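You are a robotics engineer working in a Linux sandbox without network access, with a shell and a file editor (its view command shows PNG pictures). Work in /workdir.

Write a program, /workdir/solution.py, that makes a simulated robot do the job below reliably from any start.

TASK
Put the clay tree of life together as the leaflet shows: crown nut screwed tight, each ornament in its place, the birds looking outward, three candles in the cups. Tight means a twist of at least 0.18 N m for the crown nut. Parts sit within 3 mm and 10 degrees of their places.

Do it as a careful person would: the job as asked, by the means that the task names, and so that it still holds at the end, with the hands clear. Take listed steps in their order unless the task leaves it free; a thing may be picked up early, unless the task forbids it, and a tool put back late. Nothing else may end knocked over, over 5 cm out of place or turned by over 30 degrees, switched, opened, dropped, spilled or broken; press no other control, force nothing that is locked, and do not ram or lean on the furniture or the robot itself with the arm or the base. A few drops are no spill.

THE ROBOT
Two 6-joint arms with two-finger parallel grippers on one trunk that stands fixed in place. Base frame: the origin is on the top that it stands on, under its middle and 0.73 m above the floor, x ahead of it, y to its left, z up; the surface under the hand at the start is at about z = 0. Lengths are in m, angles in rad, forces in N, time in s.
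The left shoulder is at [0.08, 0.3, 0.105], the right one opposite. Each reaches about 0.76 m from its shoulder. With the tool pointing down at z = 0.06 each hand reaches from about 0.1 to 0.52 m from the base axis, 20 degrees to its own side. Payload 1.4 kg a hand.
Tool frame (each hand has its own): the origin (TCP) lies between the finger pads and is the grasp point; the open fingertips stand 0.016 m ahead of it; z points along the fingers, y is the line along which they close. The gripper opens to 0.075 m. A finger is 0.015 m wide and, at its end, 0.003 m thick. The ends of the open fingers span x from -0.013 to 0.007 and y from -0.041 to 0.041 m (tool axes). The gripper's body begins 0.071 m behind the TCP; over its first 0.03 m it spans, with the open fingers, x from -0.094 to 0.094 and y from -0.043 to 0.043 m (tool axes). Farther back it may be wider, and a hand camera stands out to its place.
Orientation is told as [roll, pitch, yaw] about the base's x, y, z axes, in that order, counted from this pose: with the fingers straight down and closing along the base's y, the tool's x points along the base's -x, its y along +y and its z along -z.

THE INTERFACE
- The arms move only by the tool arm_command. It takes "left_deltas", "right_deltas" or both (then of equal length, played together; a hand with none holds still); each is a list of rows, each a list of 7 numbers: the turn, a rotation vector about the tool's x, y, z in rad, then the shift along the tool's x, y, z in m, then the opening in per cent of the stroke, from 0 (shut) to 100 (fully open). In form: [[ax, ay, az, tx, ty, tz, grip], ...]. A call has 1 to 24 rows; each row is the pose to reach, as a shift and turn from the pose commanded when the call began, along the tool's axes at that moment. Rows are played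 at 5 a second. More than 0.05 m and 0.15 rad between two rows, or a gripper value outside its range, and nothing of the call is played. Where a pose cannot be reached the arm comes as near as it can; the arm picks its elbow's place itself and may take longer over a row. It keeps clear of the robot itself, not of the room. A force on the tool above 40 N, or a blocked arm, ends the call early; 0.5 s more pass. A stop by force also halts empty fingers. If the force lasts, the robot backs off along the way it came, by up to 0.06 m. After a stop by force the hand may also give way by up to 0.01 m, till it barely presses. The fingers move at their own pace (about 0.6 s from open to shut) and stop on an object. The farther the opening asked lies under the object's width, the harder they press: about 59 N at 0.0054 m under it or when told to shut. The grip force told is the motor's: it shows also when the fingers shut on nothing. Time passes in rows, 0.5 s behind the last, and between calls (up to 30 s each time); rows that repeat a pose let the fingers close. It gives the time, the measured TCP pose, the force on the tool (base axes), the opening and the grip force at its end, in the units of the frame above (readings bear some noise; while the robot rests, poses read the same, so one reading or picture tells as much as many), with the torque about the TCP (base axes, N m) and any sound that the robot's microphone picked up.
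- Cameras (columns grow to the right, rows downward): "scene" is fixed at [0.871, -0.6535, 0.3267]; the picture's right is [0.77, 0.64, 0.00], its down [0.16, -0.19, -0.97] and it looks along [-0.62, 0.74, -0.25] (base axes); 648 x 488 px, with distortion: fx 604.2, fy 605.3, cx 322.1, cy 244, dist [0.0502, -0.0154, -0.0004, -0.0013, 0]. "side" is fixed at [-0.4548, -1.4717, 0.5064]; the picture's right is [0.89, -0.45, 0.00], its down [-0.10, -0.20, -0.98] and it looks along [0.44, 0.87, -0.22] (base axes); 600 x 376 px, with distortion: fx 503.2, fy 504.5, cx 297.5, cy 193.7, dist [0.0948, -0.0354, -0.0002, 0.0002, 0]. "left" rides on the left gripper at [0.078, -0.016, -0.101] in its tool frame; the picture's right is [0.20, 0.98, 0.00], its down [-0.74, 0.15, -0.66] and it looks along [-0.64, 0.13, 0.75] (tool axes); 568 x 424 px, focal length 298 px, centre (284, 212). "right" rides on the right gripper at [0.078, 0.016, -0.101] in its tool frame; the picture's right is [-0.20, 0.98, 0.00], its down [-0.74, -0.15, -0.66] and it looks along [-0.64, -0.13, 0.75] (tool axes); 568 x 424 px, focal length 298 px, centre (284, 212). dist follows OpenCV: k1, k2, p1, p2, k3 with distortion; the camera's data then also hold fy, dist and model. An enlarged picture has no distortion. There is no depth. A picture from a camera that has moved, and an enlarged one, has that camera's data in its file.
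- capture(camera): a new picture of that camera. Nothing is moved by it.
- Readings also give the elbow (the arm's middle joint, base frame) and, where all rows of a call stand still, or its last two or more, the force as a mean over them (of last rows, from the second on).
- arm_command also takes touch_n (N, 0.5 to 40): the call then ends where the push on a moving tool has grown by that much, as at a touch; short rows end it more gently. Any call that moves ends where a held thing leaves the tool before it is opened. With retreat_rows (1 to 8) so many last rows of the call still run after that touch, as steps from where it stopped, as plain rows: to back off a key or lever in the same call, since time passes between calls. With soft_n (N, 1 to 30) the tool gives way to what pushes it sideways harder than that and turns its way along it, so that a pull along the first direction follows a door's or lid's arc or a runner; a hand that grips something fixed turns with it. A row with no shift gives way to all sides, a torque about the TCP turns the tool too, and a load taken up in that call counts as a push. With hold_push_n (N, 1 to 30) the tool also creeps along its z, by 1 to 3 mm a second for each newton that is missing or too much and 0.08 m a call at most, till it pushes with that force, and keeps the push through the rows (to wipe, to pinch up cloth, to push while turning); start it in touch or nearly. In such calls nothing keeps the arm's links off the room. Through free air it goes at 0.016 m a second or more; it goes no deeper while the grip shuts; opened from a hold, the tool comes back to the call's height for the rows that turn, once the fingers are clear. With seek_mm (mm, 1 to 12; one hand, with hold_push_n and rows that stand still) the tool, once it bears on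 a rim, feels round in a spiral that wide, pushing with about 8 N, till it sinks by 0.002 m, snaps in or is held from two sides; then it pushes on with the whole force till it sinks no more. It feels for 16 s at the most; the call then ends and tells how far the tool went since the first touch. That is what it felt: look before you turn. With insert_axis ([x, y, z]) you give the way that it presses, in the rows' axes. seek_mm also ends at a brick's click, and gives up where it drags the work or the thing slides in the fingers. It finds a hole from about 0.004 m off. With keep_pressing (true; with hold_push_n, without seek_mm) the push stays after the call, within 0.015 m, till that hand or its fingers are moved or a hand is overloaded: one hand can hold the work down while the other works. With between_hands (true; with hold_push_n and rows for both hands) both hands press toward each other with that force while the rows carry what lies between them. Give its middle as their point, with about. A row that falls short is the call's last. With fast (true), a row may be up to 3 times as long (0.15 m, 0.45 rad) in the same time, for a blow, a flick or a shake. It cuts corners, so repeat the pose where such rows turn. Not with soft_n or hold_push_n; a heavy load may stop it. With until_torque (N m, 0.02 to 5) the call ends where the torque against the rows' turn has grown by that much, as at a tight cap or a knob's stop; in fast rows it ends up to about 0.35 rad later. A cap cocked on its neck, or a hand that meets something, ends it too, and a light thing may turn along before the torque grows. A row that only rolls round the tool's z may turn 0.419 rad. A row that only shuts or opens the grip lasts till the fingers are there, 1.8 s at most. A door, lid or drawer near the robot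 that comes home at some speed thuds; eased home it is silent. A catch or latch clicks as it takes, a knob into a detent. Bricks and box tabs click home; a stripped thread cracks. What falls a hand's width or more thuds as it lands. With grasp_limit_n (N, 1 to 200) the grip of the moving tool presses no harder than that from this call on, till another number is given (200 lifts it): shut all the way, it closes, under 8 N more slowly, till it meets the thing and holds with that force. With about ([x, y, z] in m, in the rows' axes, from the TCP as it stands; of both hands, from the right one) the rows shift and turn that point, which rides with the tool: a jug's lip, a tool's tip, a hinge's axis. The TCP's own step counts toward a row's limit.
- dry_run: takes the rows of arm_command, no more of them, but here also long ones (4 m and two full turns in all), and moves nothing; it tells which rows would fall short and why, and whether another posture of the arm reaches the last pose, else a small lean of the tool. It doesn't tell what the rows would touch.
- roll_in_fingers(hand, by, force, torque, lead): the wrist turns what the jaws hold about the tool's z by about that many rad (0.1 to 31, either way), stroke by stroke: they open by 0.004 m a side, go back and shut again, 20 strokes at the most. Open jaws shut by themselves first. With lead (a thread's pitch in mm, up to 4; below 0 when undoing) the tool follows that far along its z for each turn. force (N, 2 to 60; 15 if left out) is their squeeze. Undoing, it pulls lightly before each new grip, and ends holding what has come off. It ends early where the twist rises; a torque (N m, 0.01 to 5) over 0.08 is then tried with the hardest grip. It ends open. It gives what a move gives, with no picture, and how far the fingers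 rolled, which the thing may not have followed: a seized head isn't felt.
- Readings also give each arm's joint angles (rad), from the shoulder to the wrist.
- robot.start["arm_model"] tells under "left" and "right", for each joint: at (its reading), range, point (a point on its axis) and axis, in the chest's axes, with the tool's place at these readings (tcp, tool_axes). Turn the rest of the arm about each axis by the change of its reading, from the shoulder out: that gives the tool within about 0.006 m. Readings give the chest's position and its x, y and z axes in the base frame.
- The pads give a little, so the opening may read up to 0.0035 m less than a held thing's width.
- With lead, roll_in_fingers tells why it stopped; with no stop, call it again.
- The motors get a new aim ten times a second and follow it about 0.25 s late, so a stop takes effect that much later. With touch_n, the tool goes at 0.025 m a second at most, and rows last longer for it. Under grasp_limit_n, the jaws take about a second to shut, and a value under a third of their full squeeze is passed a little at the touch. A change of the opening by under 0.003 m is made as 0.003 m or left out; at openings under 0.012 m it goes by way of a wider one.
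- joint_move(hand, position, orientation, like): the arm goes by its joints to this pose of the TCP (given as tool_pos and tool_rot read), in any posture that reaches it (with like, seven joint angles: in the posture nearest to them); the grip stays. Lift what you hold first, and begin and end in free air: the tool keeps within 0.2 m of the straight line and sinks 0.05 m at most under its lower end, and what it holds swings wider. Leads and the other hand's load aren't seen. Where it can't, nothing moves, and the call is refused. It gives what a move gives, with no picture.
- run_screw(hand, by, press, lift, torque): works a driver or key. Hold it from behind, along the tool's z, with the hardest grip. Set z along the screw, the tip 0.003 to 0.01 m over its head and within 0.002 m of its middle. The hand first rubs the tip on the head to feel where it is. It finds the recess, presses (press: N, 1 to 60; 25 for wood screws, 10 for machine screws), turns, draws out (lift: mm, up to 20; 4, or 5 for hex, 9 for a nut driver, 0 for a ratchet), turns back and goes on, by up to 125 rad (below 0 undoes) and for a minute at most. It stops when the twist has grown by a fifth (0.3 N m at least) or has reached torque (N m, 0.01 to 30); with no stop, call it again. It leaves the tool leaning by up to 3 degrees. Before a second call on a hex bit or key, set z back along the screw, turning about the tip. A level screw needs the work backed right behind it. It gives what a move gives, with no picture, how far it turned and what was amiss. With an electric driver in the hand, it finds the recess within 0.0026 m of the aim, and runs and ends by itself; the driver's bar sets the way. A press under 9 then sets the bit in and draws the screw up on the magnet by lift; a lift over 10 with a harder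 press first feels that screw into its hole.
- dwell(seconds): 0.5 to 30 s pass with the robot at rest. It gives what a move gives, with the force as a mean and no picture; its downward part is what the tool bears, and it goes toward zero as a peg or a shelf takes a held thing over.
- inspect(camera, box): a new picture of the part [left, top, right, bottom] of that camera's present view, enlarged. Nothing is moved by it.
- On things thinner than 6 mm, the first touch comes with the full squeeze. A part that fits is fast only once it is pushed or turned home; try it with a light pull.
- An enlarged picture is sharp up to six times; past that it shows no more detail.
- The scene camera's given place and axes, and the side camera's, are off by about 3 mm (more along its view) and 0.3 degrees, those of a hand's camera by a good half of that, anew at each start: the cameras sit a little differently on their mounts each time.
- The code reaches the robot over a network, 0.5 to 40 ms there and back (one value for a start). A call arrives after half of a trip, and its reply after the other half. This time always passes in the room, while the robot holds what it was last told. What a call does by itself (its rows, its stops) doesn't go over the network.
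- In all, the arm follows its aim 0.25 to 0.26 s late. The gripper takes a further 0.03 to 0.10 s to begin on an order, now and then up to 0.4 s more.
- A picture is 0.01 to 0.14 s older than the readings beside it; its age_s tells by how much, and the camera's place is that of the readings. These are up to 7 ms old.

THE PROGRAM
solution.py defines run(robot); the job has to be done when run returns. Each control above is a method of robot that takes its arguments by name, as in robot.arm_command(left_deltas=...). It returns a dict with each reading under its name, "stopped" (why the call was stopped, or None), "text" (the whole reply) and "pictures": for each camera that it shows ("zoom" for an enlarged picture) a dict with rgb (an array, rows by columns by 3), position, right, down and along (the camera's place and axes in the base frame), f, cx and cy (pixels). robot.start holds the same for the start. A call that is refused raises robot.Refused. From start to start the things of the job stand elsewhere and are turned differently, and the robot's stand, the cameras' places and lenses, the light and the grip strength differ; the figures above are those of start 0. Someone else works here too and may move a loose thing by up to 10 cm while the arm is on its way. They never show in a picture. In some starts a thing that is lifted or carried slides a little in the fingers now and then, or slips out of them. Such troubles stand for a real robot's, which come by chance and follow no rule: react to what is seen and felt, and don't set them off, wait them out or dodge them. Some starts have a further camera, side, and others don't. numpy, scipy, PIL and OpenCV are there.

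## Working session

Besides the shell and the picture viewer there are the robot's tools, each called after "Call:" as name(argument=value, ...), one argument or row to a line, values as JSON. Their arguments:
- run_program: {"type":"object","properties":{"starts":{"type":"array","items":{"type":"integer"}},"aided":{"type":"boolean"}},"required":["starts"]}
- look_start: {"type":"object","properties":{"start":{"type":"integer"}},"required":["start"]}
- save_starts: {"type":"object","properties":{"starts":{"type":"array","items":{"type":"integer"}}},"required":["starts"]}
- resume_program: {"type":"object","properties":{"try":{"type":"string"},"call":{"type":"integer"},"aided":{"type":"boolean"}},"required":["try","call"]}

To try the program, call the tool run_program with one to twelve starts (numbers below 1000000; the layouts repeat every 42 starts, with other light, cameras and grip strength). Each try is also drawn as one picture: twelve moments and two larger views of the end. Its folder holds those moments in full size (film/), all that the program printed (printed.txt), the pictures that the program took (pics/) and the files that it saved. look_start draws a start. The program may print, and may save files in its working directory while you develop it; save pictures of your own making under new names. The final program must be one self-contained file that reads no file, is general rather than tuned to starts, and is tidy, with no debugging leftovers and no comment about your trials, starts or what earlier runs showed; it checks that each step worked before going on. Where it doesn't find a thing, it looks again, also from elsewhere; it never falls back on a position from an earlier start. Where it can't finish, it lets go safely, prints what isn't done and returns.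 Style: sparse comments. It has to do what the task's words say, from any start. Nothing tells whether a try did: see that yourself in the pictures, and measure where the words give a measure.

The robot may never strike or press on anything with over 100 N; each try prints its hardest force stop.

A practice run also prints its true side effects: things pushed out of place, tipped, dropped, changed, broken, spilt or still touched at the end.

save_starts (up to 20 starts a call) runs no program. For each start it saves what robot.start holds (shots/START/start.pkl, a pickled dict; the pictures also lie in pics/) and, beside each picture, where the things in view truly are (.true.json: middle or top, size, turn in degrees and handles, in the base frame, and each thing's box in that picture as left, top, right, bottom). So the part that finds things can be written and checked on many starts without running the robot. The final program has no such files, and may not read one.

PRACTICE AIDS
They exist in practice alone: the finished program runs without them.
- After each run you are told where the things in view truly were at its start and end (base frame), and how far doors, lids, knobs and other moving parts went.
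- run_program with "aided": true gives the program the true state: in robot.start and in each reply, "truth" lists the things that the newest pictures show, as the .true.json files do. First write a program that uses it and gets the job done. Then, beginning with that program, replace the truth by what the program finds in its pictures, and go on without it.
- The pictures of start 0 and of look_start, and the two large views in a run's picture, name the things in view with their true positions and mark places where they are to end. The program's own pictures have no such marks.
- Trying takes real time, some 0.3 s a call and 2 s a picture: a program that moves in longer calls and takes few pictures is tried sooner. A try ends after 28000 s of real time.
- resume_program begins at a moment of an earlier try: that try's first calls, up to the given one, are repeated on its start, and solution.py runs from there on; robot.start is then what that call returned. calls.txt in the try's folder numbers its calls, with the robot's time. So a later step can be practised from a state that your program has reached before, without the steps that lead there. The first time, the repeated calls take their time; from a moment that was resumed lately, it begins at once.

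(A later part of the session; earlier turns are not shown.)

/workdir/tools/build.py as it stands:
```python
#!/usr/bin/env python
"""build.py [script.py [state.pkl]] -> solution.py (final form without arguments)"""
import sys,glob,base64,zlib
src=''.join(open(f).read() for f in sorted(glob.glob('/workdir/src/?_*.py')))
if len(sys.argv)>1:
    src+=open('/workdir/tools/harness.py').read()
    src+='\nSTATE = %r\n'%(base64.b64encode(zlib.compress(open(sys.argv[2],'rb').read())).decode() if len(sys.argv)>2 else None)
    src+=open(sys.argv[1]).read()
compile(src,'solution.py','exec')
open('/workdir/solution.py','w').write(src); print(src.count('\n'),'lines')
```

```bash
cd /workdir && cat src/i_job.py
```

```text
# ---------------------------------------------------------------- the job

Leg = namedtuple("Leg", "cost arm thing grasp width end")


def leaflet_steps(kinds):
    """The leaflet's steps (mm). The foot's -y is its front and its -x the left."""
    def step(name, kind, host, at, depth, yaw=0.0):
        steps.append(Place(name, kinds[kind], pose(spin(2, yaw), np.array(at) * MM), host, depth * MM))
        return steps[-1]

    steps = []
    base = step("foot", "foot", None, (0, 0, 0), 0)
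    sides = (("left", -1), ("right", 1))
    for kind, row, y in (("pomegranate", "front", -41), ("cactus", "back", 41)):
        for side, s in sides:
            step(f"{row} {side} {kind}", kind, base, (36 * s, y, 21.6), 15.3)
    long = step("long bough", "long bough", base, (0, 0, 50.5), 98.5)
    for kind, (side, s) in zip(("pink flower", "orange flower"), sides):
        step(kind, kind, long, (90 * s, 0, 18.5), 15.3)
    middle = step("bead", "bead", base, (0, 0, 76.3), 72.7)
    short = step("short bough", "short bough", base, (0, 0, 112.2), 36.8)
    crown = step("crown nut", "crown nut", base, (0, 0, 144), 5)
    for low, high in ((long, middle), (middle, short), (short, crown)):
        low.above, high.below = high, low
    for kind, (side, s) in zip(("teal bird", "yellow bird"), sides):
        step(kind, kind, short, (52 * s, 0, 26.5), 15, np.pi * (s < 0))
    step("top candle", "candle", crown, (0, 0, 18), 16)
    for side, s in sides:
        step(f"{side} candle", "candle", long, (135 * s, 0, 38), 16)
    return steps


class Job(Hands):
    """Chooses the acts, and takes stock after a trouble."""

    def __init__(self, robot):
        super().__init__(robot)
        self.steps = leaflet_steps(self.kinds)
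        self.named = {place.name: place for place in self.steps}
        self.kit = [place.kind for place in self.steps]
        self.surveyed = self.stand_chosen = self.tight = self.reviewed = False
        self.turns = Counter()

    def ghosts(self, before=None):
        """The parts that are still to come, up to a place."""
        return [Thing(p.kind, p.pose) for p in itertools.takewhile(lambda p: p is not before, self.steps) if not p.part]

    def swept(self):
        """Where the long bough may get to when the tree turns along with the nut."""
        place = self.named["long bough"]
        return [Thing(place.kind, swivelled(place.pose, -a * DEG)) for a in (15, 30, 45) if not self.tight]

    def free_spots(self, thing, count):
        """Random lays on the table, away from everything and from the tree to come."""
        kind, rng, same = thing.kind, self.rng, thing.kind.resting(thing.pose[:3, :3])
        lays, rests, laid = map(np.array, zip(*kind.lays, (same, same, 6.5)))
        pick = rng.integers(len(lays), size=20 * count)
        at = rng.uniform([0.13, -0.5, 0], [0.48, 0.5, 0], (len(pick), 3))
        frames = pose(spin(2, rng.uniform(0, 2 * np.pi, len(pick))), at)
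        spots, rests = frames @ lays[pick], frames @ rests[pick]
        ghosts = [g for g in self.ghosts() + self.swept() if thing is not self.foot]
        X = apply(spots, kind.balls[::3])
        free = (distances(self.standing(thing) + ghosts, X, 0.0) > 0.032) & (beyond(self.yard, X).max(1) < 0.01)
        free = np.flatnonzero(free)[:count]
        crowd = 0.04 - distances(self.loose(thing), at[free, None], 0.05)
        return spots[free], rests[free], laid[pick[free]] + 15 * crowd

    def route(self, thing, place, direct, batches, without=()):
        """The first leg of the cheapest way to a place: straight there, or to a spot from where it goes on better."""
        kind, things = thing.kind, self.obstacles(thing, *without)
        ways, extra = place.ways()
        later = things + self.ghosts(place)
        holds = kind.holds + (kind.spare_holds(thing.pose) if batches and thing.pose[2, 2] < 0.9 else [])
        unease = self.unease(holds)
        taking = np.min([[self.costs(arm, holds, thing.pose @ kind.copies, away, things) for arm in self.arms]
                         for away in self.exits(thing)], 0)
        take = taking.min(2) + unease + self.whim((2, 1))
        put = np.array([(self.costs(arm, holds, ways, place.rise * EZ, later) + extra).min(1) for arm in self.arms])
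        put += [[self.unwatched(arm, place.pose[:3, 3]) * bool(place.on)] for arm in self.arms]
        put[:, len(kind.holds):] = np.inf

        def at(spots, other_end):
            poses = (spots[:, None] @ kind.copies).reshape(-1, 4, 4)
            cost = np.full((*take.shape, len(poses)), np.inf)
            for arm, row, wanted in zip(self.arms, cost, np.isfinite(other_end)):
                if wanted.any():
                    row[wanted] = self.costs(arm, list(itertools.compress(holds, wanted)), poses, 0.025 * EZ, later)
            return cost.reshape(*take.shape, len(spots), len(kind.copies)).min(3)

        totals, ends = [take + put + (0 if direct else np.inf)], [place]
        hopeless = np.isinf(take.min()) or direct and np.isinf(put.min())
        for _ in range(0 if hopeless else batches):
            spots, rests, laid = self.free_spots(thing, 40)
            there, again = at(spots, take), at(rests, put)
            onward = (again + (put + unease)[..., None]).min((0, 1))
            onward = np.minimum(onward, 9 + 2 * np.minimum(there, again).min(1).clip(0, 2).sum(0))
            totals += list(np.moveaxis(take[..., None] + there + onward + laid + 1.0, 2, 0))
            ends += [Place("free spot", kind, spot) for spot in spots]
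            if np.min(totals) < 6.5:
                break
        k, a, g = np.unravel_index(np.argmin(totals), np.shape(totals))
        return Leg(totals[k][a, g], self.arms[a], thing, kind.copies[np.argmin(taking[a, g])] @ holds[g].grasp, holds[g].width, ends[k])

    def carry(self, leg):
        self.take(leg.arm, leg.thing, leg.grasp, leg.width)
        if leg.end.on is None:
            self.set_down(leg.arm, leg.end)
            return self.seek(0.06)
        for retries in range(3):
            try:
                return self.insert(leg.arm, leg.end, retries)
            except Trouble as trouble:
                if not leg.arm.load or retries == 2 or isinstance(trouble, NoWay):
                    raise
            self.withdraw(leg.arm)
            self.find_foot()
            self.look_at_load(leg.arm)

    def shut_in(self, thing, ghost):
        """Whether a part to come would touch a loose thing or keep the hands from it."""
        def access(holds, things):
            return min(self.costs(arm, holds, thing.pose @ thing.kind.copies, 0.025 * EZ, things).min() for arm in self.arms)

        if norm(thing.centre - ghost.centre) > thing.kind.radius + ghost.kind.radius + 0.1:
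            return False
        if distances([ghost], thing.balls[None], 0.0)[0] < 0.006 + 0.12 * ghost.kind.radius:
            return True
        rest = self.fixed() + [t for t in self.things if t.host or t is self.foot and t.kind is not ghost.kind]
        holds = thing.kind.holds
        if np.isinf(access(holds, rest)):
            holds = holds + thing.kind.spare_holds(thing.pose)
        cost = access(holds, rest + [ghost])
        return cost > 2.5 and cost > access(holds, rest) + 1

    def move_aside(self, things):
        """Moves the first of the things that can be moved; tells whether there was one."""
        for thing in things:
            leg = self.route(thing, next(p for p in self.steps[::-1] if p.kind is thing.kind), False, 3)
            if np.isfinite(leg.cost):
                self.carry(leg)
                return True
        return False

    def fill(self, place):
        """Makes one move toward filling a place."""
        if not any(t.kind is place.kind for t in self.things if t.host is None):
            self.seek(0.45)
        parts, ghost = [t for t in self.things if t.kind is place.kind and t.host is None], Thing(place.kind, place.pose)
        others = self.loose(*parts)
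        if not parts:
            raise Lost(f"no {place.kind.name} is to be found")
        if self.move_aside(t for t in others if self.shut_in(t, ghost)):
            return
        if any(distances([ghost], t.balls[None], 0.0)[0] < 0.002 for t in others):
            raise NoWay("a thing that cannot be moved is in the way")
        for batches, enough in ((0, 4.5), (4, 8.0)):
            leg = min((self.route(t, place, True, batches) for t in parts), key=lambda leg: leg.cost)
            if leg.cost < enough:
                return self.carry(leg)
        near = sorted(others, key=lambda t: min(norm(t.centre - u.centre) for u in parts + [ghost]) - t.kind.radius)
        for without in [[t] for t in near[:8]] + [near[:4]]:
            if any(self.route(t, place, True, 2, without).cost < leg.cost - 2.5 for t in parts) and self.move_aside(without):
                return
        if np.isfinite(leg.cost):
            return self.carry(leg)
        for thing in parts:
            self.forget(thing)
        self.leeway = min(self.leeway + 0.01, 0.03)
        raise NoWay(f"the {place.kind.name} cannot be reached")

    def choose_stand(self):
        """Where the foot is to stand: facing the robot, handy for both arms, with little to be cleared away."""
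        grid = np.mgrid[0.18:0.42:0.012, -0.42:0.421:0.012, -120:-59:15].reshape(3, -1).T
        facing = pose(spin(2, -np.pi / 2))
        stands = np.concatenate([[self.foot.kind.like(self.foot.pose, facing)], pose(spin(2, grid[:, 2] * DEG), grid * [1, 1, 0])])
        x, y, moved = stands[:, 0, 3], stands[:, 1, 3], np.arange(len(stands)) > 0
        cost = ((x - 0.3) / 0.11) ** 4 + np.hypot(y, 0.1) / 0.08 + ((heading(stands) + np.pi / 2) / 0.7) ** 2 + moved + self.whim(len(x))
        cost += 15 * np.maximum(0.35 - cdist(stands[:, :3, 3], list(BASE.values())).min(1), 0)
        base, boughs = apply(stands, np.zeros((1, 3)) + 0.01 * EZ), apply(stands, np.outer(np.linspace(-0.14, 0.14, 9), EX) + 0.075 * EZ)
        rim = base + np.c_[disc(0, 0, 0.074, 24), np.zeros(24)]
        cost += 50 * moved * (distances(self.fixed(), rim, 0.0) < 0.012) + 50 * (distances(self.fixed(), boughs, 0.025) < 0.015)
        cost += 40 * (0.04 - distances([t for t in self.fixed() if "rack" not in t.kind.name], boughs, 0.11)).clip(0.0)
        cost += 100 * np.maximum(beyond(self.yard, np.hstack([rim, boughs])).max(1) - 0.01, 0)
        for thing in self.loose():
            upright = thing.kind.pinned and thing.pose[2, 2] > 0.9
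            local = apply(inv(stands), thing.balls[::4])
            in_way = moved & (np.linalg.norm(local[..., :2], axis=-1).min(1) < 0.095)
            for yaw, name in ((0, "long bough"), (-30, "crown nut")):
                if self.kit.index(thing.kind) > self.steps.index(self.named[name]):
                    in_way |= (np.abs(local @ spin(2, yaw * DEG))[..., :2] < [0.18, 0.045]).all(2).any(1)
            cost += (0.8 + 1.2 * upright) * in_way
        best = np.argsort(cost)[:300]
        for place in (self.named["long bough"], self.named["short bough"]):
            holds, poses = place.kind.holds, (stands[best, None] @ place.seat @ place.kind.copies).reshape(-1, 4, 4)
            put = np.min([self.costs(arm, holds, poses, place.rise * EZ, self.fixed() + [self.unseen]) for arm in self.arms], 0)
            cost[best] += 2 * (put + self.unease(holds)[:, None]).min(0).reshape(len(best), -1).min(1).clip(0, 20)
        self.steps[0].seat, self.stand_chosen = stands[best[np.argmin(cost[best])]], True

    def stand_foot(self, place):
        if not self.stand_chosen:
            self.choose_stand()
        off = gap(self.foot.kind.like(self.foot.pose, place.pose), place.pose)
        if norm(off[3:]) > 0.015 or abs(off[2]) > 0.15:
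            return self.fill(place)
        self.move(self.foot, levelled(self.foot.kind.like(self.foot.pose, place.pose), self.foot.kind.centre / 4))
        if norm(self.foot.pose[:3, 3] - self.arms[0].sightings[-1][3][:3, 3]) > 0.04:
            self.learn_both(3)
        place.part = self.foot

    def screw(self, place):
        if not self.move_aside(t for t in self.loose() if any(self.shut_in(t, ghost) for ghost in self.swept())):
            self.tighten(place)
            self.tight = True

    def straighten(self, place):
        self.turns[place] += 1
        self.face(place)

    def check(self, place, trusted=True):
        """Looks at a placed part from up to three sides. One that is not on its seat counts as loose or lost."""
        thing, tried = place.part, []
        for arm in sorted(self.arms * 2, key=lambda arm: self.rng.random())[:3]:
            self.park(self.other(arm))
            Q, rays = self.viewpoints(arm, thing.centre, 0.18, 0.45, [thing], (10, 55))
            cost = 0.3 * np.linalg.norm((Q - arm.q) * JOINT_EFFORT, axis=1) + sum(3 * rays @ ray for ray, _ in tried)
            if len(Q) and self.visit(arm, Q[np.argmin(cost)]):
                good, fit = self.sits(self.sight([arm], place, thing, True), place)
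                if good:
                    return
                tried.append((rays[np.argmin(cost)], fit))
        if tried or not trusted:
            thing.host, plain = None, [fit for _, fit in tried if fit.score > 0.55]
            if plain:
                self.move(thing, max(plain, key=lambda fit: fit.score).pose)
            else:
                self.forget(thing)
            for p in self.steps:
                if p.part and p.part.carried_by(thing):
                    p.part = None

    def review(self, _):
        """Looks the finished tree over with both hands, and more closely at what stays in doubt."""
        doubtful, middle = self.steps[1:], self.foot.centre + 0.03 * EZ
        for arm in self.arms:
            self.park(self.other(arm))
            Q, rays = self.viewpoints(arm, middle, 0.3, 0.45, self.things, (25, 55))
            cost = 0.3 * np.linalg.norm((Q - arm.q) * JOINT_EFFORT, axis=1) + 2 * np.abs(rays @ self.foot.pose[:3, 0])
            if len(Q) and self.visit(arm, Q[np.argmin(cost)]):
                view = self.look(arm, np.vstack([p.part.points for p in self.steps]), 0.01)
                doubtful = [p for p in doubtful if not self.sits([view], p)[0]]
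        for place in doubtful:
            if place.part:
                self.check(place)
        self.reviewed = self.next_task()[0] == self.review

    # ------------------------------------------------------------ after a trouble

    def withdraw(self, arm):
        """Takes an arm home, with its load if it has one, and sets its command anew."""
        if arm.load and distances(self.standing(arm.load), arm.load.balls[None], 0.0)[0] < 0.004:
            self.bear(arm, arm.load.pose, self.rise_for(arm.load))
        self.travel(arm, arm.home)
        arm.jump(arm.home)
        self.follow_up(arm, True)

    def lay_aside(self, arm):
        spots, _, laid = self.free_spots(arm.load, 300)
        poses = (spots[:, None] @ arm.load.kind.copies).reshape(-1, 4, 4)
        cost = self.holding_costs(arm, poses, 0.025).reshape(len(spots), -1).min(1) + laid
        self.set_down(arm, Place("free spot", arm.load.kind, spots[np.argmin(cost)]))

    def seek(self, spread):
        """Looks for what is lost: first in the places where it may have dropped in, then on the table."""
        if not self.missing():
            return
        near = self.lost_at
        for place in self.steps[1:]:
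            if place.way is not None and not place.part and place.on.part and place.kind in self.missing():
                place.part = Thing(place.kind, place.pose @ place.way)
                place.part.host = place.on.part
                self.things.append(place.part)
                self.check(place, False)
        self.shades = self.ghosts() if self.steps[0].part else []
        try:
            with self.wary(0.085):
                self.search(near, spread)
        finally:
            self.shades = []
        self.fence_in()

    def recover(self, place):
        """Frees the hands, then finds again the foot, the part last worked on and whatever is lost."""
        with self.wary(0.085):
            for arm in sorted(self.arms, key=lambda arm: arm.load is not None):
                self.withdraw(arm)
        self.find_foot()
        for arm in self.arms:
            if arm.load:
                self.lay_aside(arm)
        if place.on and place.part:
            self.check(place)
        if self.surveyed:
            self.seek(0.12)
        self.stand_chosen = False

    # ------------------------------------------------------------ the course of the work

    def begin(self, _):
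        for arm in self.arms:
            arm.jump(arm.home)
        self.survey()
        self.surveyed = True

    def next_task(self):
        if not self.surveyed:
            return self.begin, self.steps[0]
        for place in self.steps:
            if not place.part:
                return (self.fill if place.on else self.stand_foot), place
            if place is self.named["crown nut"] and not self.tight:
                return self.screw, place
            free_to_turn = self.turns[place] < 8 if place.above is None else self.turns[place] < 2 and not place.above.part
            if place.on and free_to_turn and abs(place.askew) > 4.5 * DEG:
                return self.straighten, place
        return self.review, self.steps[0]

    def work(self):
        """Works through the steps, trying other ways after a trouble, till all is done or it has been tried enough."""
        acts, troubles, shaken = Counter(), Counter(), None
        while not self.reviewed and sum(troubles.values()) < 60:
            task, place = (self.recover, shaken) if shaken else self.next_task()
            acts[place] += 1
            if acts[place] > 50 or troubles[place] > 16:
                break
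            self.failures = troubles[place]
            if not self.failures:
                self.leeway, self.arms[0].mishaps, self.arms[1].mishaps = 0.0, [], []
            try:
                task(place)
                shaken = None
            except (Trouble, self.robot.Refused) as trouble:
                print(f"{place.name}: {trouble}")
                troubles[place] += getattr(trouble, "weight", 1)
                shaken = place

    def finish(self):
        """Lets go of what is still held, takes the hands away and tells what is not done."""
        for arm in self.arms:
            with suppress(Trouble, self.robot.Refused):
                if arm.load:
                    self.lay_aside(arm)
            with suppress(Trouble, self.robot.Refused):
                self.park(arm)
        left = [p.name for p in self.steps if not p.part or p.on and abs(p.askew) > 10 * DEG]
        left += ["tightening the crown nut"] * (not self.tight)
        print("Not done: " + ", ".join(left) if left else "The tree of life is put together.")


def run(robot):
    job = Job(robot)
    try:
        job.work()
    finally:
        job.finish()
```

```bash
cd /workdir && python tools/build.py && awk 'length>140' solution.py | wc -l && grep -n "open(\|pickle\|truth\|imwrite\|import os\|import sys" solution.py; cp solution.py tmp/final_042.py
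```

```text
2529 lines
0
```

Call:
run_program(
  starts=[168,211,254,297,341,384,427,470,514],
)

```text
start 168: the program ran to its end; ended at 1537 s after 1049 calls; force stops 0; side effects: none; picture: runs/042_start168/film.png
truly, at the start (base frame, m): tree foot middle [0.43, -0.011, 0.075], turned 84.0 degrees; long bough middle [0.477, 0.237, 0.031], turned -94.0 degrees; trunk bead middle [0.472, -0.192, 0.018], turned -124.0 degrees; short bough middle [0.491, -0.276, 0.021], turned -31.0 degrees; clay cactus middle [0.247, 0.44, 0.026], turned 6.0 degrees; clay pomegranate middle [0.413, 0.156, 0.02], turned 179.0 degrees; clay flower middle [0.221, 0.149, 0.016], turned 92.0 degrees; clay bird middle [0.333, 0.086, 0.007], turned 138.0 degrees; clay bird middle [0.164, 0.075, 0.007], turned -29.0 degrees; clay flower middle [0.189, 0.231, 0.016], turned 110.0 degrees; clay cactus middle [0.4, 0.348, 0.026], turned -82.0 degrees; clay pomegranate middle [0.152, 0.316, 0.02], turned -117.0 degrees; purple candle middle [0.395, -0.293, 0.034], turned -51.0 degrees; purple candle middle [0.263, -0.088, 0.034], turned 73.0 degrees; purple candle middle [0.398, -0.385, 0.034], turned -79.0 degrees; crown nut middle [0.211, -0.003, 0.017], turned 17.0 degrees
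truly, at the end (base frame, m): tree foot middle [0.367, -0.054, 0.075], turned 40.0 degrees; long bough middle [0.366, -0.054, 0.081], turned -141.0 degrees; trunk bead middle [0.366, -0.054, 0.094], turned -133.0 degrees; short bough middle [0.367, -0.054, 0.133], turned 40.0 degrees; clay cactus middle [0.421, -0.061, 0.047], turned 11.0 degrees; clay pomegranate middle [0.368, 0.001, 0.041], turned 67.0 degrees; clay flower middle [0.297, -0.111, 0.085], turned 85.0 degrees; clay bird middle [0.405, -0.023, 0.163], turned 40.0 degrees; clay bird middle [0.33, -0.085, 0.163], turned -140.0 degrees; clay flower middle [0.436, 0.004, 0.085], turned -50.0 degrees; clay cactus middle [0.367, -0.108, 0.047], turned 85.0 degrees; clay pomegranate middle [0.313, -0.046, 0.041], turned -31.0 degrees; purple candle middle [0.367, -0.054, 0.19], turned -15.0 degrees; purple candle middle [0.471, 0.032, 0.122], turned 64.0 degrees; purple candle middle [0.262, -0.139, 0.122], turned -20.0 degrees; crown nut middle [0.367, -0.054, 0.155], turned -51.0 degrees
short bough: the short bough left the fingers
The tree of life is put together.

start 211: the program ran to its end; ended at 1283 s after 878 calls; force stops 0; side effects: none; picture: runs/042_start211/film.png
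truly, at the start (base frame, m): tree foot middle [0.292, -0.06, 0.075], turned 22.0 degrees; long bough middle [0.501, 0.155, 0.031], turned -91.0 degrees; trunk bead middle [0.436, -0.043, 0.018], turned 126.0 degrees; short bough middle [0.439, -0.444, 0.021], turned 97.0 degrees; clay cactus middle [0.441, 0.147, 0.026], turned -102.0 degrees; clay pomegranate middle [0.169, 0.153, 0.02], turned -175.0 degrees; clay flower middle [0.294, 0.377, 0.016], turned -61.0 degrees; clay bird middle [0.332, 0.334, 0.007], turned -153.0 degrees; clay bird middle [0.392, 0.366, 0.007], turned 132.0 degrees; clay flower middle [0.589, 0.18, 0.016], turned -22.0 degrees; clay cactus middle [0.126, 0.057, 0.026], turned 109.0 degrees; clay pomegranate middle [0.39, 0.203, 0.02], turned 58.0 degrees; purple candle middle [0.297, -0.229, 0.034], turned -42.0 degrees; purple candle middle [0.191, -0.478, 0.034], turned -140.0 degrees; purple candle middle [0.216, -0.229, 0.034], turned -172.0 degrees; crown nut middle [0.46, -0.122, 0.017], turned -137.0 degrees
truly, at the end (base frame, m): tree foot middle [0.306, -0.044, 0.075], turned 37.0 degrees; long bough middle [0.307, -0.044, 0.081], turned 34.0 degrees; trunk bead middle [0.307, -0.044, 0.094], turned 38.0 degrees; short bough middle [0.306, -0.044, 0.133], turned -145.0 degrees; clay cactus middle [0.302, -0.098, 0.047], turned -85.0 degrees; clay pomegranate middle [0.31, 0.01, 0.041], turned 174.0 degrees; clay flower middle [0.232, -0.094, 0.085], turned -143.0 degrees; clay bird middle [0.346, -0.016, 0.163], turned 36.0 degrees; clay bird middle [0.267, -0.072, 0.163], turned -144.0 degrees; clay flower middle [0.381, 0.007, 0.085], turned 52.0 degrees; clay cactus middle [0.359, -0.055, 0.047], turned -37.0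 degrees; clay pomegranate middle [0.253, -0.033, 0.041], turned 5.0 degrees; purple candle middle [0.307, -0.044, 0.19], turned 10.0 degrees; purple candle middle [0.195, -0.12, 0.122], turned -31.0 degrees; purple candle middle [0.418, 0.033, 0.122], turned -168.0 degrees; crown nut middle [0.306, -0.044, 0.155], turned -171.0 degrees
The tree of life is put together.

start 254: the program ran to its end; ended at 1532 s after 1008 calls; force stops 0; side effects: none; picture: runs/042_start254/film.png
truly, at the start (base frame, m): tree foot middle [0.324, 0.071, 0.075], turned -80.0 degrees; long bough middle [0.431, 0.378, 0.031], turned -85.0 degrees; trunk bead middle [0.189, -0.1, 0.018], turned 126.0 degrees; short bough middle [0.476, 0.081, 0.021], turned -63.0 degrees; clay cactus middle [0.125, 0.397, 0.026], turned -94.0 degrees; clay pomegranate middle [0.378, 0.568, 0.02], turned 40.0 degrees; clay flower middle [0.228, 0.496, 0.016], turned 147.0 degrees; clay bird middle [0.179, 0.307, 0.007], turned -139.0 degrees; clay bird middle [0.231, 0.183, 0.007], turned 5.0 degrees; clay flower middle [0.175, 0.441, 0.016], turned 91.0 degrees; clay cactus middle [0.19, 0.21, 0.012], turned -75.0 degrees; clay pomegranate middle [0.18, -0.01, 0.02], turned -145.0 degrees; purple candle middle [0.112, -0.131, 0.034], turned 147.0 degrees; purple candle middle [0.438, -0.053, 0.034], turned 62.0 degrees; purple candle middle [0.414, -0.222, 0.034], turned 141.0 degrees; crown nut middle [0.14, 0.175, 0.017], turned -132.0 degrees
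truly, at the end (base frame, m): tree foot middle [0.33, 0.071, 0.075], turned -103.0 degrees; long bough middle [0.33, 0.072, 0.081], turned 76.0 degrees; trunk bead middle [0.328, 0.072, 0.094], turned 123.0 degrees; short bough middle [0.329, 0.071, 0.133], turned -104.0 degrees; clay cactus middle [0.378, 0.097, 0.047], turned -43.0 degrees; clay pomegranate middle [0.282, 0.045, 0.041], turned -116.0 degrees; clay flower middle [0.309, -0.016, 0.085], turned 16.0 degrees; clay bird middle [0.341, 0.119, 0.163], turned 76.0 degrees; clay bird middle [0.318, 0.024, 0.163], turned -105.0 degrees; clay flower middle [0.351, 0.159, 0.085], turned -89.0 degrees; clay cactus middle [0.362, 0.027, 0.047], turned 166.0 degrees; clay pomegranate middle [0.298, 0.115, 0.041], turned -139.0 degrees; purple candle middle [0.363, 0.202, 0.122], turned -124.0 degrees; purple candle middle [0.33, 0.071, 0.19], turned 67.0 degrees; purple candle middle [0.297, -0.06, 0.122], turned 163.0 degrees; crown nut middle [0.33, 0.071, 0.155], turned 82.0 degrees
back right cactus: the cactus is not held so that it can be put down there
The tree of life is put together.

start 297: the program ran to its end; ended at 1486 s after 1002 calls; force stops 0; side effects: none; picture: runs/042_start297/film.png
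truly, at the start (base frame, m): tree foot middle [0.329, -0.035, 0.075], turned -88.0 degrees; long bough middle [0.502, 0.195, 0.031], turned -90.0 degrees; trunk bead middle [0.441, -0.175, 0.018], turned 179.0 degrees; short bough middle [0.42, -0.315, 0.021], turned 81.0 degrees; clay cactus middle [0.304, 0.408, 0.026], turned -92.0 degrees; clay pomegranate middle [0.419, 0.182, 0.02], turned 93.0 degrees; clay flower middle [0.173, 0.163, 0.016], turned 164.0 degrees; clay bird middle [0.489, -0.007, 0.007], turned -144.0 degrees; clay bird middle [0.19, 0.213, 0.007], turned -81.0 degrees; clay flower middle [0.423, 0.095, 0.016], turned 51.0 degrees; clay cactus middle [0.128, -0.026, 0.026], turned -178.0 degrees; clay pomegranate middle [0.442, -0.09, 0.02], turned 128.0 degrees; purple candle middle [0.11, -0.179, 0.034], turned -123.0 degrees; purple candle middle [0.527, -0.411, 0.034], turned -179.0 degrees; purple candle middle [0.181, -0.368, 0.034], turned -100.0 degrees; crown nut middle [0.186, -0.049, 0.017], turned 5.0 degrees
truly, at the end (base frame, m): tree foot middle [0.328, -0.027, 0.075], turned -114.0 degrees; long bough middle [0.329, -0.027, 0.081], turned -116.0 degrees; trunk bead middle [0.328, -0.028, 0.094], turned 167.0 degrees; short bough middle [0.328, -0.027, 0.133], turned 66.0 degrees; clay cactus middle [0.381, -0.011, 0.047], turned -129.0 degrees; clay pomegranate middle [0.276, -0.044, 0.041], turned 33.0 degrees; clay flower middle [0.29, -0.109, 0.085], turned 139.0 degrees; clay bird middle [0.348, 0.016, 0.163], turned 65.0 degrees; clay bird middle [0.308, -0.072, 0.163], turned -115.0 degrees; clay flower middle [0.368, 0.054, 0.085], turned 35.0 degrees; clay cactus middle [0.351, -0.077, 0.047], turned 110.0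 degrees; clay pomegranate middle [0.306, 0.022, 0.041], turned -167.0 degrees; purple candle middle [0.329, -0.027, 0.19], turned -59.0 degrees; purple candle middle [0.387, 0.093, 0.122], turned -125.0 degrees; purple candle middle [0.269, -0.149, 0.122], turned -18.0 degrees; crown nut middle [0.328, -0.027, 0.155], turned -31.0 degrees
The tree of life is put together.

start 341: the program ran to its end; ended at 3722 s after 2135 calls; force stops 0; side effects: none; picture: runs/042_start341/film.png
truly, at the start (base frame, m): tree foot middle [0.308, -0.194, 0.075], turned -139.0 degrees; long bough middle [0.544, 0.165, 0.031], turned -5.0 degrees; trunk bead middle [0.207, -0.36, 0.018], turned 154.0 degrees; short bough middle [0.44, -0.401, 0.021], turned 170.0 degrees; clay cactus middle [0.498, 0.002, 0.026], turned -109.0 degrees; clay pomegranate middle [0.298, 0.291, 0.02], turned 105.0 degrees; clay flower middle [0.448, -0.113, 0.016], turned 166.0 degrees; clay bird middle [0.348, -0.373, 0.007], turned 38.0 degrees; clay bird middle [0.445, -0.029, 0.007], turned -90.0 degrees; clay flower middle [0.32, 0.208, 0.016], turned -88.0 degrees; clay cactus middle [0.167, 0.079, 0.026], turned 116.0 degrees; clay pomegranate middle [0.068, -0.101, 0.02], turned -56.0 degrees; purple candle middle [0.489, -0.277, 0.034], turned -92.0 degrees; purple candle middle [0.486, -0.456, 0.034], turned -58.0 degrees; purple candle middle [0.506, -0.551, 0.034], turned -32.0 degrees; crown nut middle [0.486, -0.186, 0.017], turned -33.0 degrees
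truly, at the end (base frame, m): tree foot middle [0.209, -0.175, 0.075], turned -91.0 degrees; long bough middle [0.209, -0.176, 0.081], turned -91.0 degrees; trunk bead middle [0.208, -0.175, 0.094], turned 76.0 degrees; short bough middle [0.209, -0.175, 0.133], turned -91.0 degrees; clay cactus middle [0.249, -0.212, 0.047], turned 6.0 degrees; clay pomegranate middle [0.167, -0.211, 0.041], turned 133.0 degrees; clay flower middle [0.208, -0.265, 0.085], turned -165.0 degrees; clay bird middle [0.209, -0.127, 0.163], turned 91.0 degrees; clay bird middle [0.291, 0.226, 0.007], turned -166.0 degrees; clay flower middle [0.209, -0.086, 0.085], turned -75.0 degrees; clay cactus middle [0.25, -0.14, 0.047], turned 59.0 degrees; clay pomegranate middle [0.168, -0.139, 0.041], turned 13.0 degrees; purple candle middle [0.489, -0.277, 0.034], turned -92.0 degrees; purple candle middle [0.486, -0.456, 0.034], turned -58.0 degrees; purple candle middle [0.308, -0.328, 0.034], turned 33.0 degrees; crown nut middle [0.209, -0.175, 0.155], turned -34.0 degrees
long bough: the foot is not where it was
teal bird: the fingers did not close as they should
yellow bird: the short bough is not where it was
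yellow bird: the short bough is not where it was
yellow bird: the yellow bird is not held so that it can be put down there
yellow bird: the short bough is not where it was
yellow bird: the short bough is not where it was
yellow bird: the short bough is not where it was
yellow bird: the yellow bird is not held so that it can be put down there
yellow bird: the short bough is not where it was
yellow bird: the short bough is not where it was
yellow bird: the short bough is not where it was
yellow bird: the short bough is not where it was
yellow bird: the yellow bird is not held so that it can be put down there
yellow bird: the short bough is not where it was
yellow bird: the short bough is not where it was
yellow bird: the short bough is not where it was
yellow bird: the short bough is not where it was
yellow bird: the short bough is not where it was
Not done: yellow bird, top candle, left candle, right candle

start 384: the program ran to its end; ended at 1441 s after 1019 calls; force stops 0; side effects: none; picture: runs/042_start384/film.png
truly, at the start (base frame, m): tree foot middle [0.197, -0.045, 0.075], turned -173.0 degrees; long bough middle [0.429, 0.261, 0.031], turned 87.0 degrees; trunk bead middle [0.4, -0.205, 0.018], turned 171.0 degrees; short bough middle [0.356, -0.089, 0.021], turned -99.0 degrees; clay cactus middle [0.261, 0.38, 0.026], turned -10.0 degrees; clay pomegranate middle [0.059, 0.09, 0.02], turned -75.0 degrees; clay flower middle [0.345, 0.137, 0.016], turned 10.0 degrees; clay bird middle [0.34, 0.195, 0.007], turned 16.0 degrees; clay bird middle [0.465, -0.05, 0.007], turned 115.0 degrees; clay flower middle [0.418, 0.033, 0.016], turned 157.0 degrees; clay cactus middle [0.131, 0.28, 0.026], turned 92.0 degrees; clay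 pomegranate middle [0.325, 0.359, 0.02], turned 36.0 degrees; purple candle middle [0.009, -0.102, 0.034], turned 95.0 degrees; purple candle middle [0.079, -0.122, 0.034], turned 121.0 degrees; purple candle middle [0.24, -0.198, 0.034], turned 124.0 degrees; crown nut middle [0.425, -0.088, 0.017], turned 170.0 degrees
truly, at the end (base frame, m): tree foot middle [0.251, 0.01, 0.075], turned -116.0 degrees; long bough middle [0.251, 0.01, 0.081], turned 64.0 degrees; trunk bead middle [0.251, 0.009, 0.094], turned -173.0 degrees; short bough middle [0.25, 0.009, 0.133], turned -115.0 degrees; clay cactus middle [0.303, 0.025, 0.047], turned -116.0 degrees; clay pomegranate middle [0.198, -0.006, 0.041], turned 51.0 degrees; clay flower middle [0.212, -0.072, 0.085], turned -11.0 degrees; clay bird middle [0.271, 0.053, 0.163], turned 65.0 degrees; clay bird middle [0.229, -0.035, 0.163], turned -115.0 degrees; clay flower middle [0.29, 0.09, 0.085], turned 109.0 degrees; clay cactus middle [0.272, -0.04, 0.047], turned 96.0 degrees; clay pomegranate middle [0.23, 0.06, 0.041], turned 134.0 degrees; purple candle middle [0.192, -0.111, 0.122], turned 69.0 degrees; purple candle middle [0.31, 0.131, 0.122], turned -147.0 degrees; purple candle middle [0.25, 0.009, 0.19], turned 102.0 degrees; crown nut middle [0.251, 0.01, 0.155], turned 115.0 degrees
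The tree of life is put together.

start 427: the program ran to its end; ended at 1236 s after 883 calls; force stops 0; side effects: none; picture: runs/042_start427/film.png
truly, at the start (base frame, m): tree foot middle [0.331, -0.076, 0.075], turned -80.0 degrees; long bough middle [0.454, 0.239, 0.031], turned -85.0 degrees; trunk bead middle [0.482, -0.139, 0.018], turned -82.0 degrees; short bough middle [0.475, -0.421, 0.021], turned -119.0 degrees; clay cactus middle [0.168, -0.062, 0.026], turned -49.0 degrees; clay pomegranate middle [0.522, 0.263, 0.02], turned 158.0 degrees; clay flower middle [0.346, 0.318, 0.016], turned 113.0 degrees; clay bird middle [0.184, -0.183, 0.007], turned -77.0 degrees; clay bird middle [0.101, 0.033, 0.007], turned 79.0 degrees; clay flower middle [0.206, -0.168, 0.016], turned -23.0 degrees; clay cactus middle [0.197, 0.241, 0.026], turned 81.0 degrees; clay pomegranate middle [0.146, 0.087, 0.012], turned -6.0 degrees; purple candle middle [0.36, -0.209, 0.034], turned 82.0 degrees; purple candle middle [0.237, -0.258, 0.034], turned -70.0 degrees; purple candle middle [0.219, -0.303, 0.034], turned 5.0 degrees; crown nut middle [0.428, -0.222, 0.017], turned 131.0 degrees
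truly, at the end (base frame, m): tree foot middle [0.332, -0.03, 0.075], turned -127.0 degrees; long bough middle [0.332, -0.03, 0.081], turned -130.0 degrees; trunk bead middle [0.331, -0.03, 0.094], turned -70.0 degrees; short bough middle [0.332, -0.031, 0.133], turned -128.0 degrees; clay cactus middle [0.387, -0.026, 0.047], turned -142.0 degrees; clay pomegranate middle [0.278, -0.034, 0.041], turned -9.0 degrees; clay flower middle [0.275, -0.098, 0.085], turned -67.0 degrees; clay bird middle [0.362, 0.008, 0.163], turned 52.0 degrees; clay bird middle [0.303, -0.069, 0.163], turned -130.0 degrees; clay flower middle [0.39, 0.04, 0.085], turned -26.0 degrees; clay cactus middle [0.344, -0.083, 0.047], turned 56.0 degrees; clay pomegranate middle [0.322, 0.023, 0.041], turned -86.0 degrees; purple candle middle [0.333, -0.03, 0.19], turned 126.0 degrees; purple candle middle [0.418, 0.074, 0.122], turned -53.0 degrees; purple candle middle [0.246, -0.134, 0.122], turned 96.0 degrees; crown nut middle [0.332, -0.03, 0.155], turned 118.0 degrees
The tree of life is put together.

start 470: the program ran to its end; ended at 1390 s after 917 calls; force stops 0; side effects: none; picture: runs/042_start470/film.png
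truly, at the start (base frame, m): tree foot middle [0.206, 0.0, 0.075], turned -70.0 degrees; long bough middle [0.488, 0.217, 0.031], turned 92.0 degrees; trunk bead middle [0.349, 0.095, 0.018], turned 83.0 degrees; short bough middle [0.526, -0.202, 0.021], turned 11.0 degrees; clay cactus middle [0.153, 0.38, 0.026], turned -169.0 degrees; clay pomegranate middle [0.413, 0.425, 0.02], turned -43.0 degrees; clay flower middle [0.412, 0.135, 0.016], turned -7.0 degrees; clay bird middle [0.19, 0.315, 0.007], turned 96.0 degrees; clay bird middle [0.41, 0.355, 0.007], turned -179.0 degrees; clay flower middle [0.062, 0.148, 0.016], turned 2.0 degrees; clay cactus middle [0.15, 0.145, 0.026], turned 45.0 degrees; clay pomegranate middle [0.424, 0.219, 0.02], turned 135.0 degrees; purple candle middle [0.22, -0.143, 0.034], turned 171.0 degrees; purple candle middle [0.366, 0.04, 0.034], turned 1.0 degrees; purple candle middle [0.343, -0.087, 0.034], turned 177.0 degrees; crown nut middle [0.429, -0.286, 0.017], turned -164.0 degrees
truly, at the end (base frame, m): tree foot middle [0.261, -0.003, 0.075], turned -116.0 degrees; long bough middle [0.261, -0.003, 0.081], turned 64.0 degrees; trunk bead middle [0.262, -0.002, 0.094], turned 61.0 degrees; short bough middle [0.262, -0.002, 0.133], turned 64.0 degrees; clay cactus middle [0.282, -0.053, 0.047], turned 64.0 degrees; clay pomegranate middle [0.209, -0.018, 0.041], turned 162.0 degrees; clay flower middle [0.222, -0.083, 0.085], turned -69.0 degrees; clay bird middle [0.282, 0.042, 0.163], turned 65.0 degrees; clay bird middle [0.241, -0.046, 0.163], turned -115.0 degrees; clay flower middle [0.3, 0.078, 0.085], turned 109.0 degrees; clay cactus middle [0.314, 0.012, 0.047], turned 20.0 degrees; clay pomegranate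 middle [0.24, 0.048, 0.041], turned 73.0 degrees; purple candle middle [0.261, -0.003, 0.19], turned -155.0 degrees; purple candle middle [0.202, -0.124, 0.122], turned 5.0 degrees; purple candle middle [0.321, 0.119, 0.122], turned -117.0 degrees; crown nut middle [0.261, -0.003, 0.155], turned -163.0 degrees
The tree of life is put together.

start 514: the program ran to its end; ended at 1394 s after 962 calls; force stops 0; side effects: none; picture: runs/042_start514/film.png
truly, at the start (base frame, m): tree foot middle [0.384, -0.007, 0.075], turned 17.0 degrees; long bough middle [0.554, 0.286, 0.031], turned 179.0 degrees; trunk bead middle [0.171, -0.046, 0.018], turned -5.0 degrees; short bough middle [0.498, -0.307, 0.021], turned -98.0 degrees; clay cactus middle [0.534, 0.351, 0.026], turned -120.0 degrees; clay pomegranate middle [0.234, 0.043, 0.02], turned -26.0 degrees; clay flower middle [0.243, 0.095, 0.016], turned 178.0 degrees; clay bird middle [0.485, 0.198, 0.007], turned -90.0 degrees; clay bird middle [0.226, 0.251, 0.014], turned 144.0 degrees; clay flower middle [0.465, 0.356, 0.016], turned 162.0 degrees; clay cactus middle [0.198, 0.091, 0.026], turned 95.0 degrees; clay pomegranate middle [0.436, 0.208, 0.02], turned -94.0 degrees; purple candle middle [0.218, -0.395, 0.034], turned 52.0 degrees; purple candle middle [0.219, -0.002, 0.034], turned -73.0 degrees; purple candle middle [0.477, -0.21, 0.034], turned -69.0 degrees; crown nut middle [0.112, -0.153, 0.017], turned 69.0 degrees
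truly, at the end (base frame, m): tree foot middle [0.334, 0.016, 0.075], turned 65.0 degrees; long bough middle [0.334, 0.016, 0.081], turned 67.0 degrees; trunk bead middle [0.335, 0.017, 0.094], turned 35.0 degrees; short bough middle [0.334, 0.016, 0.133], turned -117.0 degrees; clay cactus middle [0.356, -0.034, 0.047], turned 170.0 degrees; clay pomegranate middle [0.312, 0.066, 0.041], turned 4.0 degrees; clay flower middle [0.299, -0.067, 0.085], turned 70.0 degrees; clay bird middle [0.356, 0.06, 0.163], turned 63.0 degrees; clay bird middle [0.312, -0.027, 0.163], turned -117.0 degrees; clay flower middle [0.369, 0.098, 0.085], turned 52.0 degrees; clay cactus middle [0.386, 0.032, 0.047], turned 66.0 degrees; clay pomegranate middle [0.282, 0.001, 0.041], turned 152.0 degrees; purple candle middle [0.387, 0.14, 0.122], turned 140.0 degrees; purple candle middle [0.335, 0.016, 0.19], turned -83.0 degrees; purple candle middle [0.281, -0.108, 0.122], turned -36.0 degrees; crown nut middle [0.334, 0.016, 0.155], turned 37.0 degrees
teal bird: the teal bird is not seen on its seat
yellow bird: the yellow bird cannot be reached
yellow bird: the yellow bird cannot be reached
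yellow bird: the yellow bird cannot be reached
The tree of life is put together.
```

```bash
cd /workdir && ls runs/042_start341 | head; ls runs/042_start341/pics | wc -l; ls runs/042_start341/pics | tail -5; head -c 1500 runs/042_start341/calls.txt; cmp solution.py tmp/final_042.py && echo same
```

```text
calls.txt
film
film.png
pics
printed.txt
solution.py
1806
994_zoom.png
995_zoom.json
995_zoom.png
999_zoom.json
999_zoom.png
1 1.7 s capture
2 1.8 s capture
3 3.0 s joint_move
4 4.3 s joint_move
5 9.8 s arm_command
6 10.7 s arm_command
7 10.7 s capture
8 10.8 s capture
9 13.2 s arm_command
10 13.2 s capture
11 17.1 s arm_command
12 17.1 s capture
13 22.6 s arm_command
14 25.4 s arm_command
15 25.4 s capture
16 27.6 s arm_command
17 27.6 s capture
18 30.9 s arm_command
19 30.9 s capture
20 32.9 s arm_command
21 32.9 s capture
22 33.1 s inspect
23 37.2 s arm_command
24 39.1 s arm_command
25 39.1 s inspect
26 44.7 s arm_command
27 48.6 s arm_command
28 48.7 s inspect
29 51.9 s arm_command
30 52.0 s inspect
31 57.6 s arm_command
32 58.7 s arm_command
33 58.8 s inspect
34 62.7 s arm_command
35 62.8 s inspect
36 67.6 s arm_command
37 67.7 s inspect
38 71.7 s arm_command
39 76.0 s arm_command
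40 76.0 s inspect
41 81.7 s arm_command
42 84.0 s arm_command
43 84.1 s inspect
44 87.3 s arm_command
45 87.3 s inspect
46 90.7 s arm_command
47 90.7 s inspect
48 96.3 s arm_command
49 97.9 s arm_command
50 97.9 s inspect
51 100.8 s arm_command
52 100.8 s inspect
53 105.3 s arm_command
54 108.2 s arm_command
55 108.2 s inspect
56 111.7 s arm_command
57 111.7 s capture
58 111.9 s inspect
59 113.4 s inspect
60 115.6 s inspect
61 116.6 s inspect
62 116.7 s inspect
63 123.2 s arm_command
64 123.2 s capture
65 123.3 s inspect
66 125.6 s inspect
67 127.0 s inspect
68 128.3 s inspect
69 128.4 s inspect
70 128.9 s inspect
71 129.3 s inspect
72 134.1 s arm_command
73 134.2 s capture
74 134.2 s inspect
75 135.0 s inspect
76 13same
```

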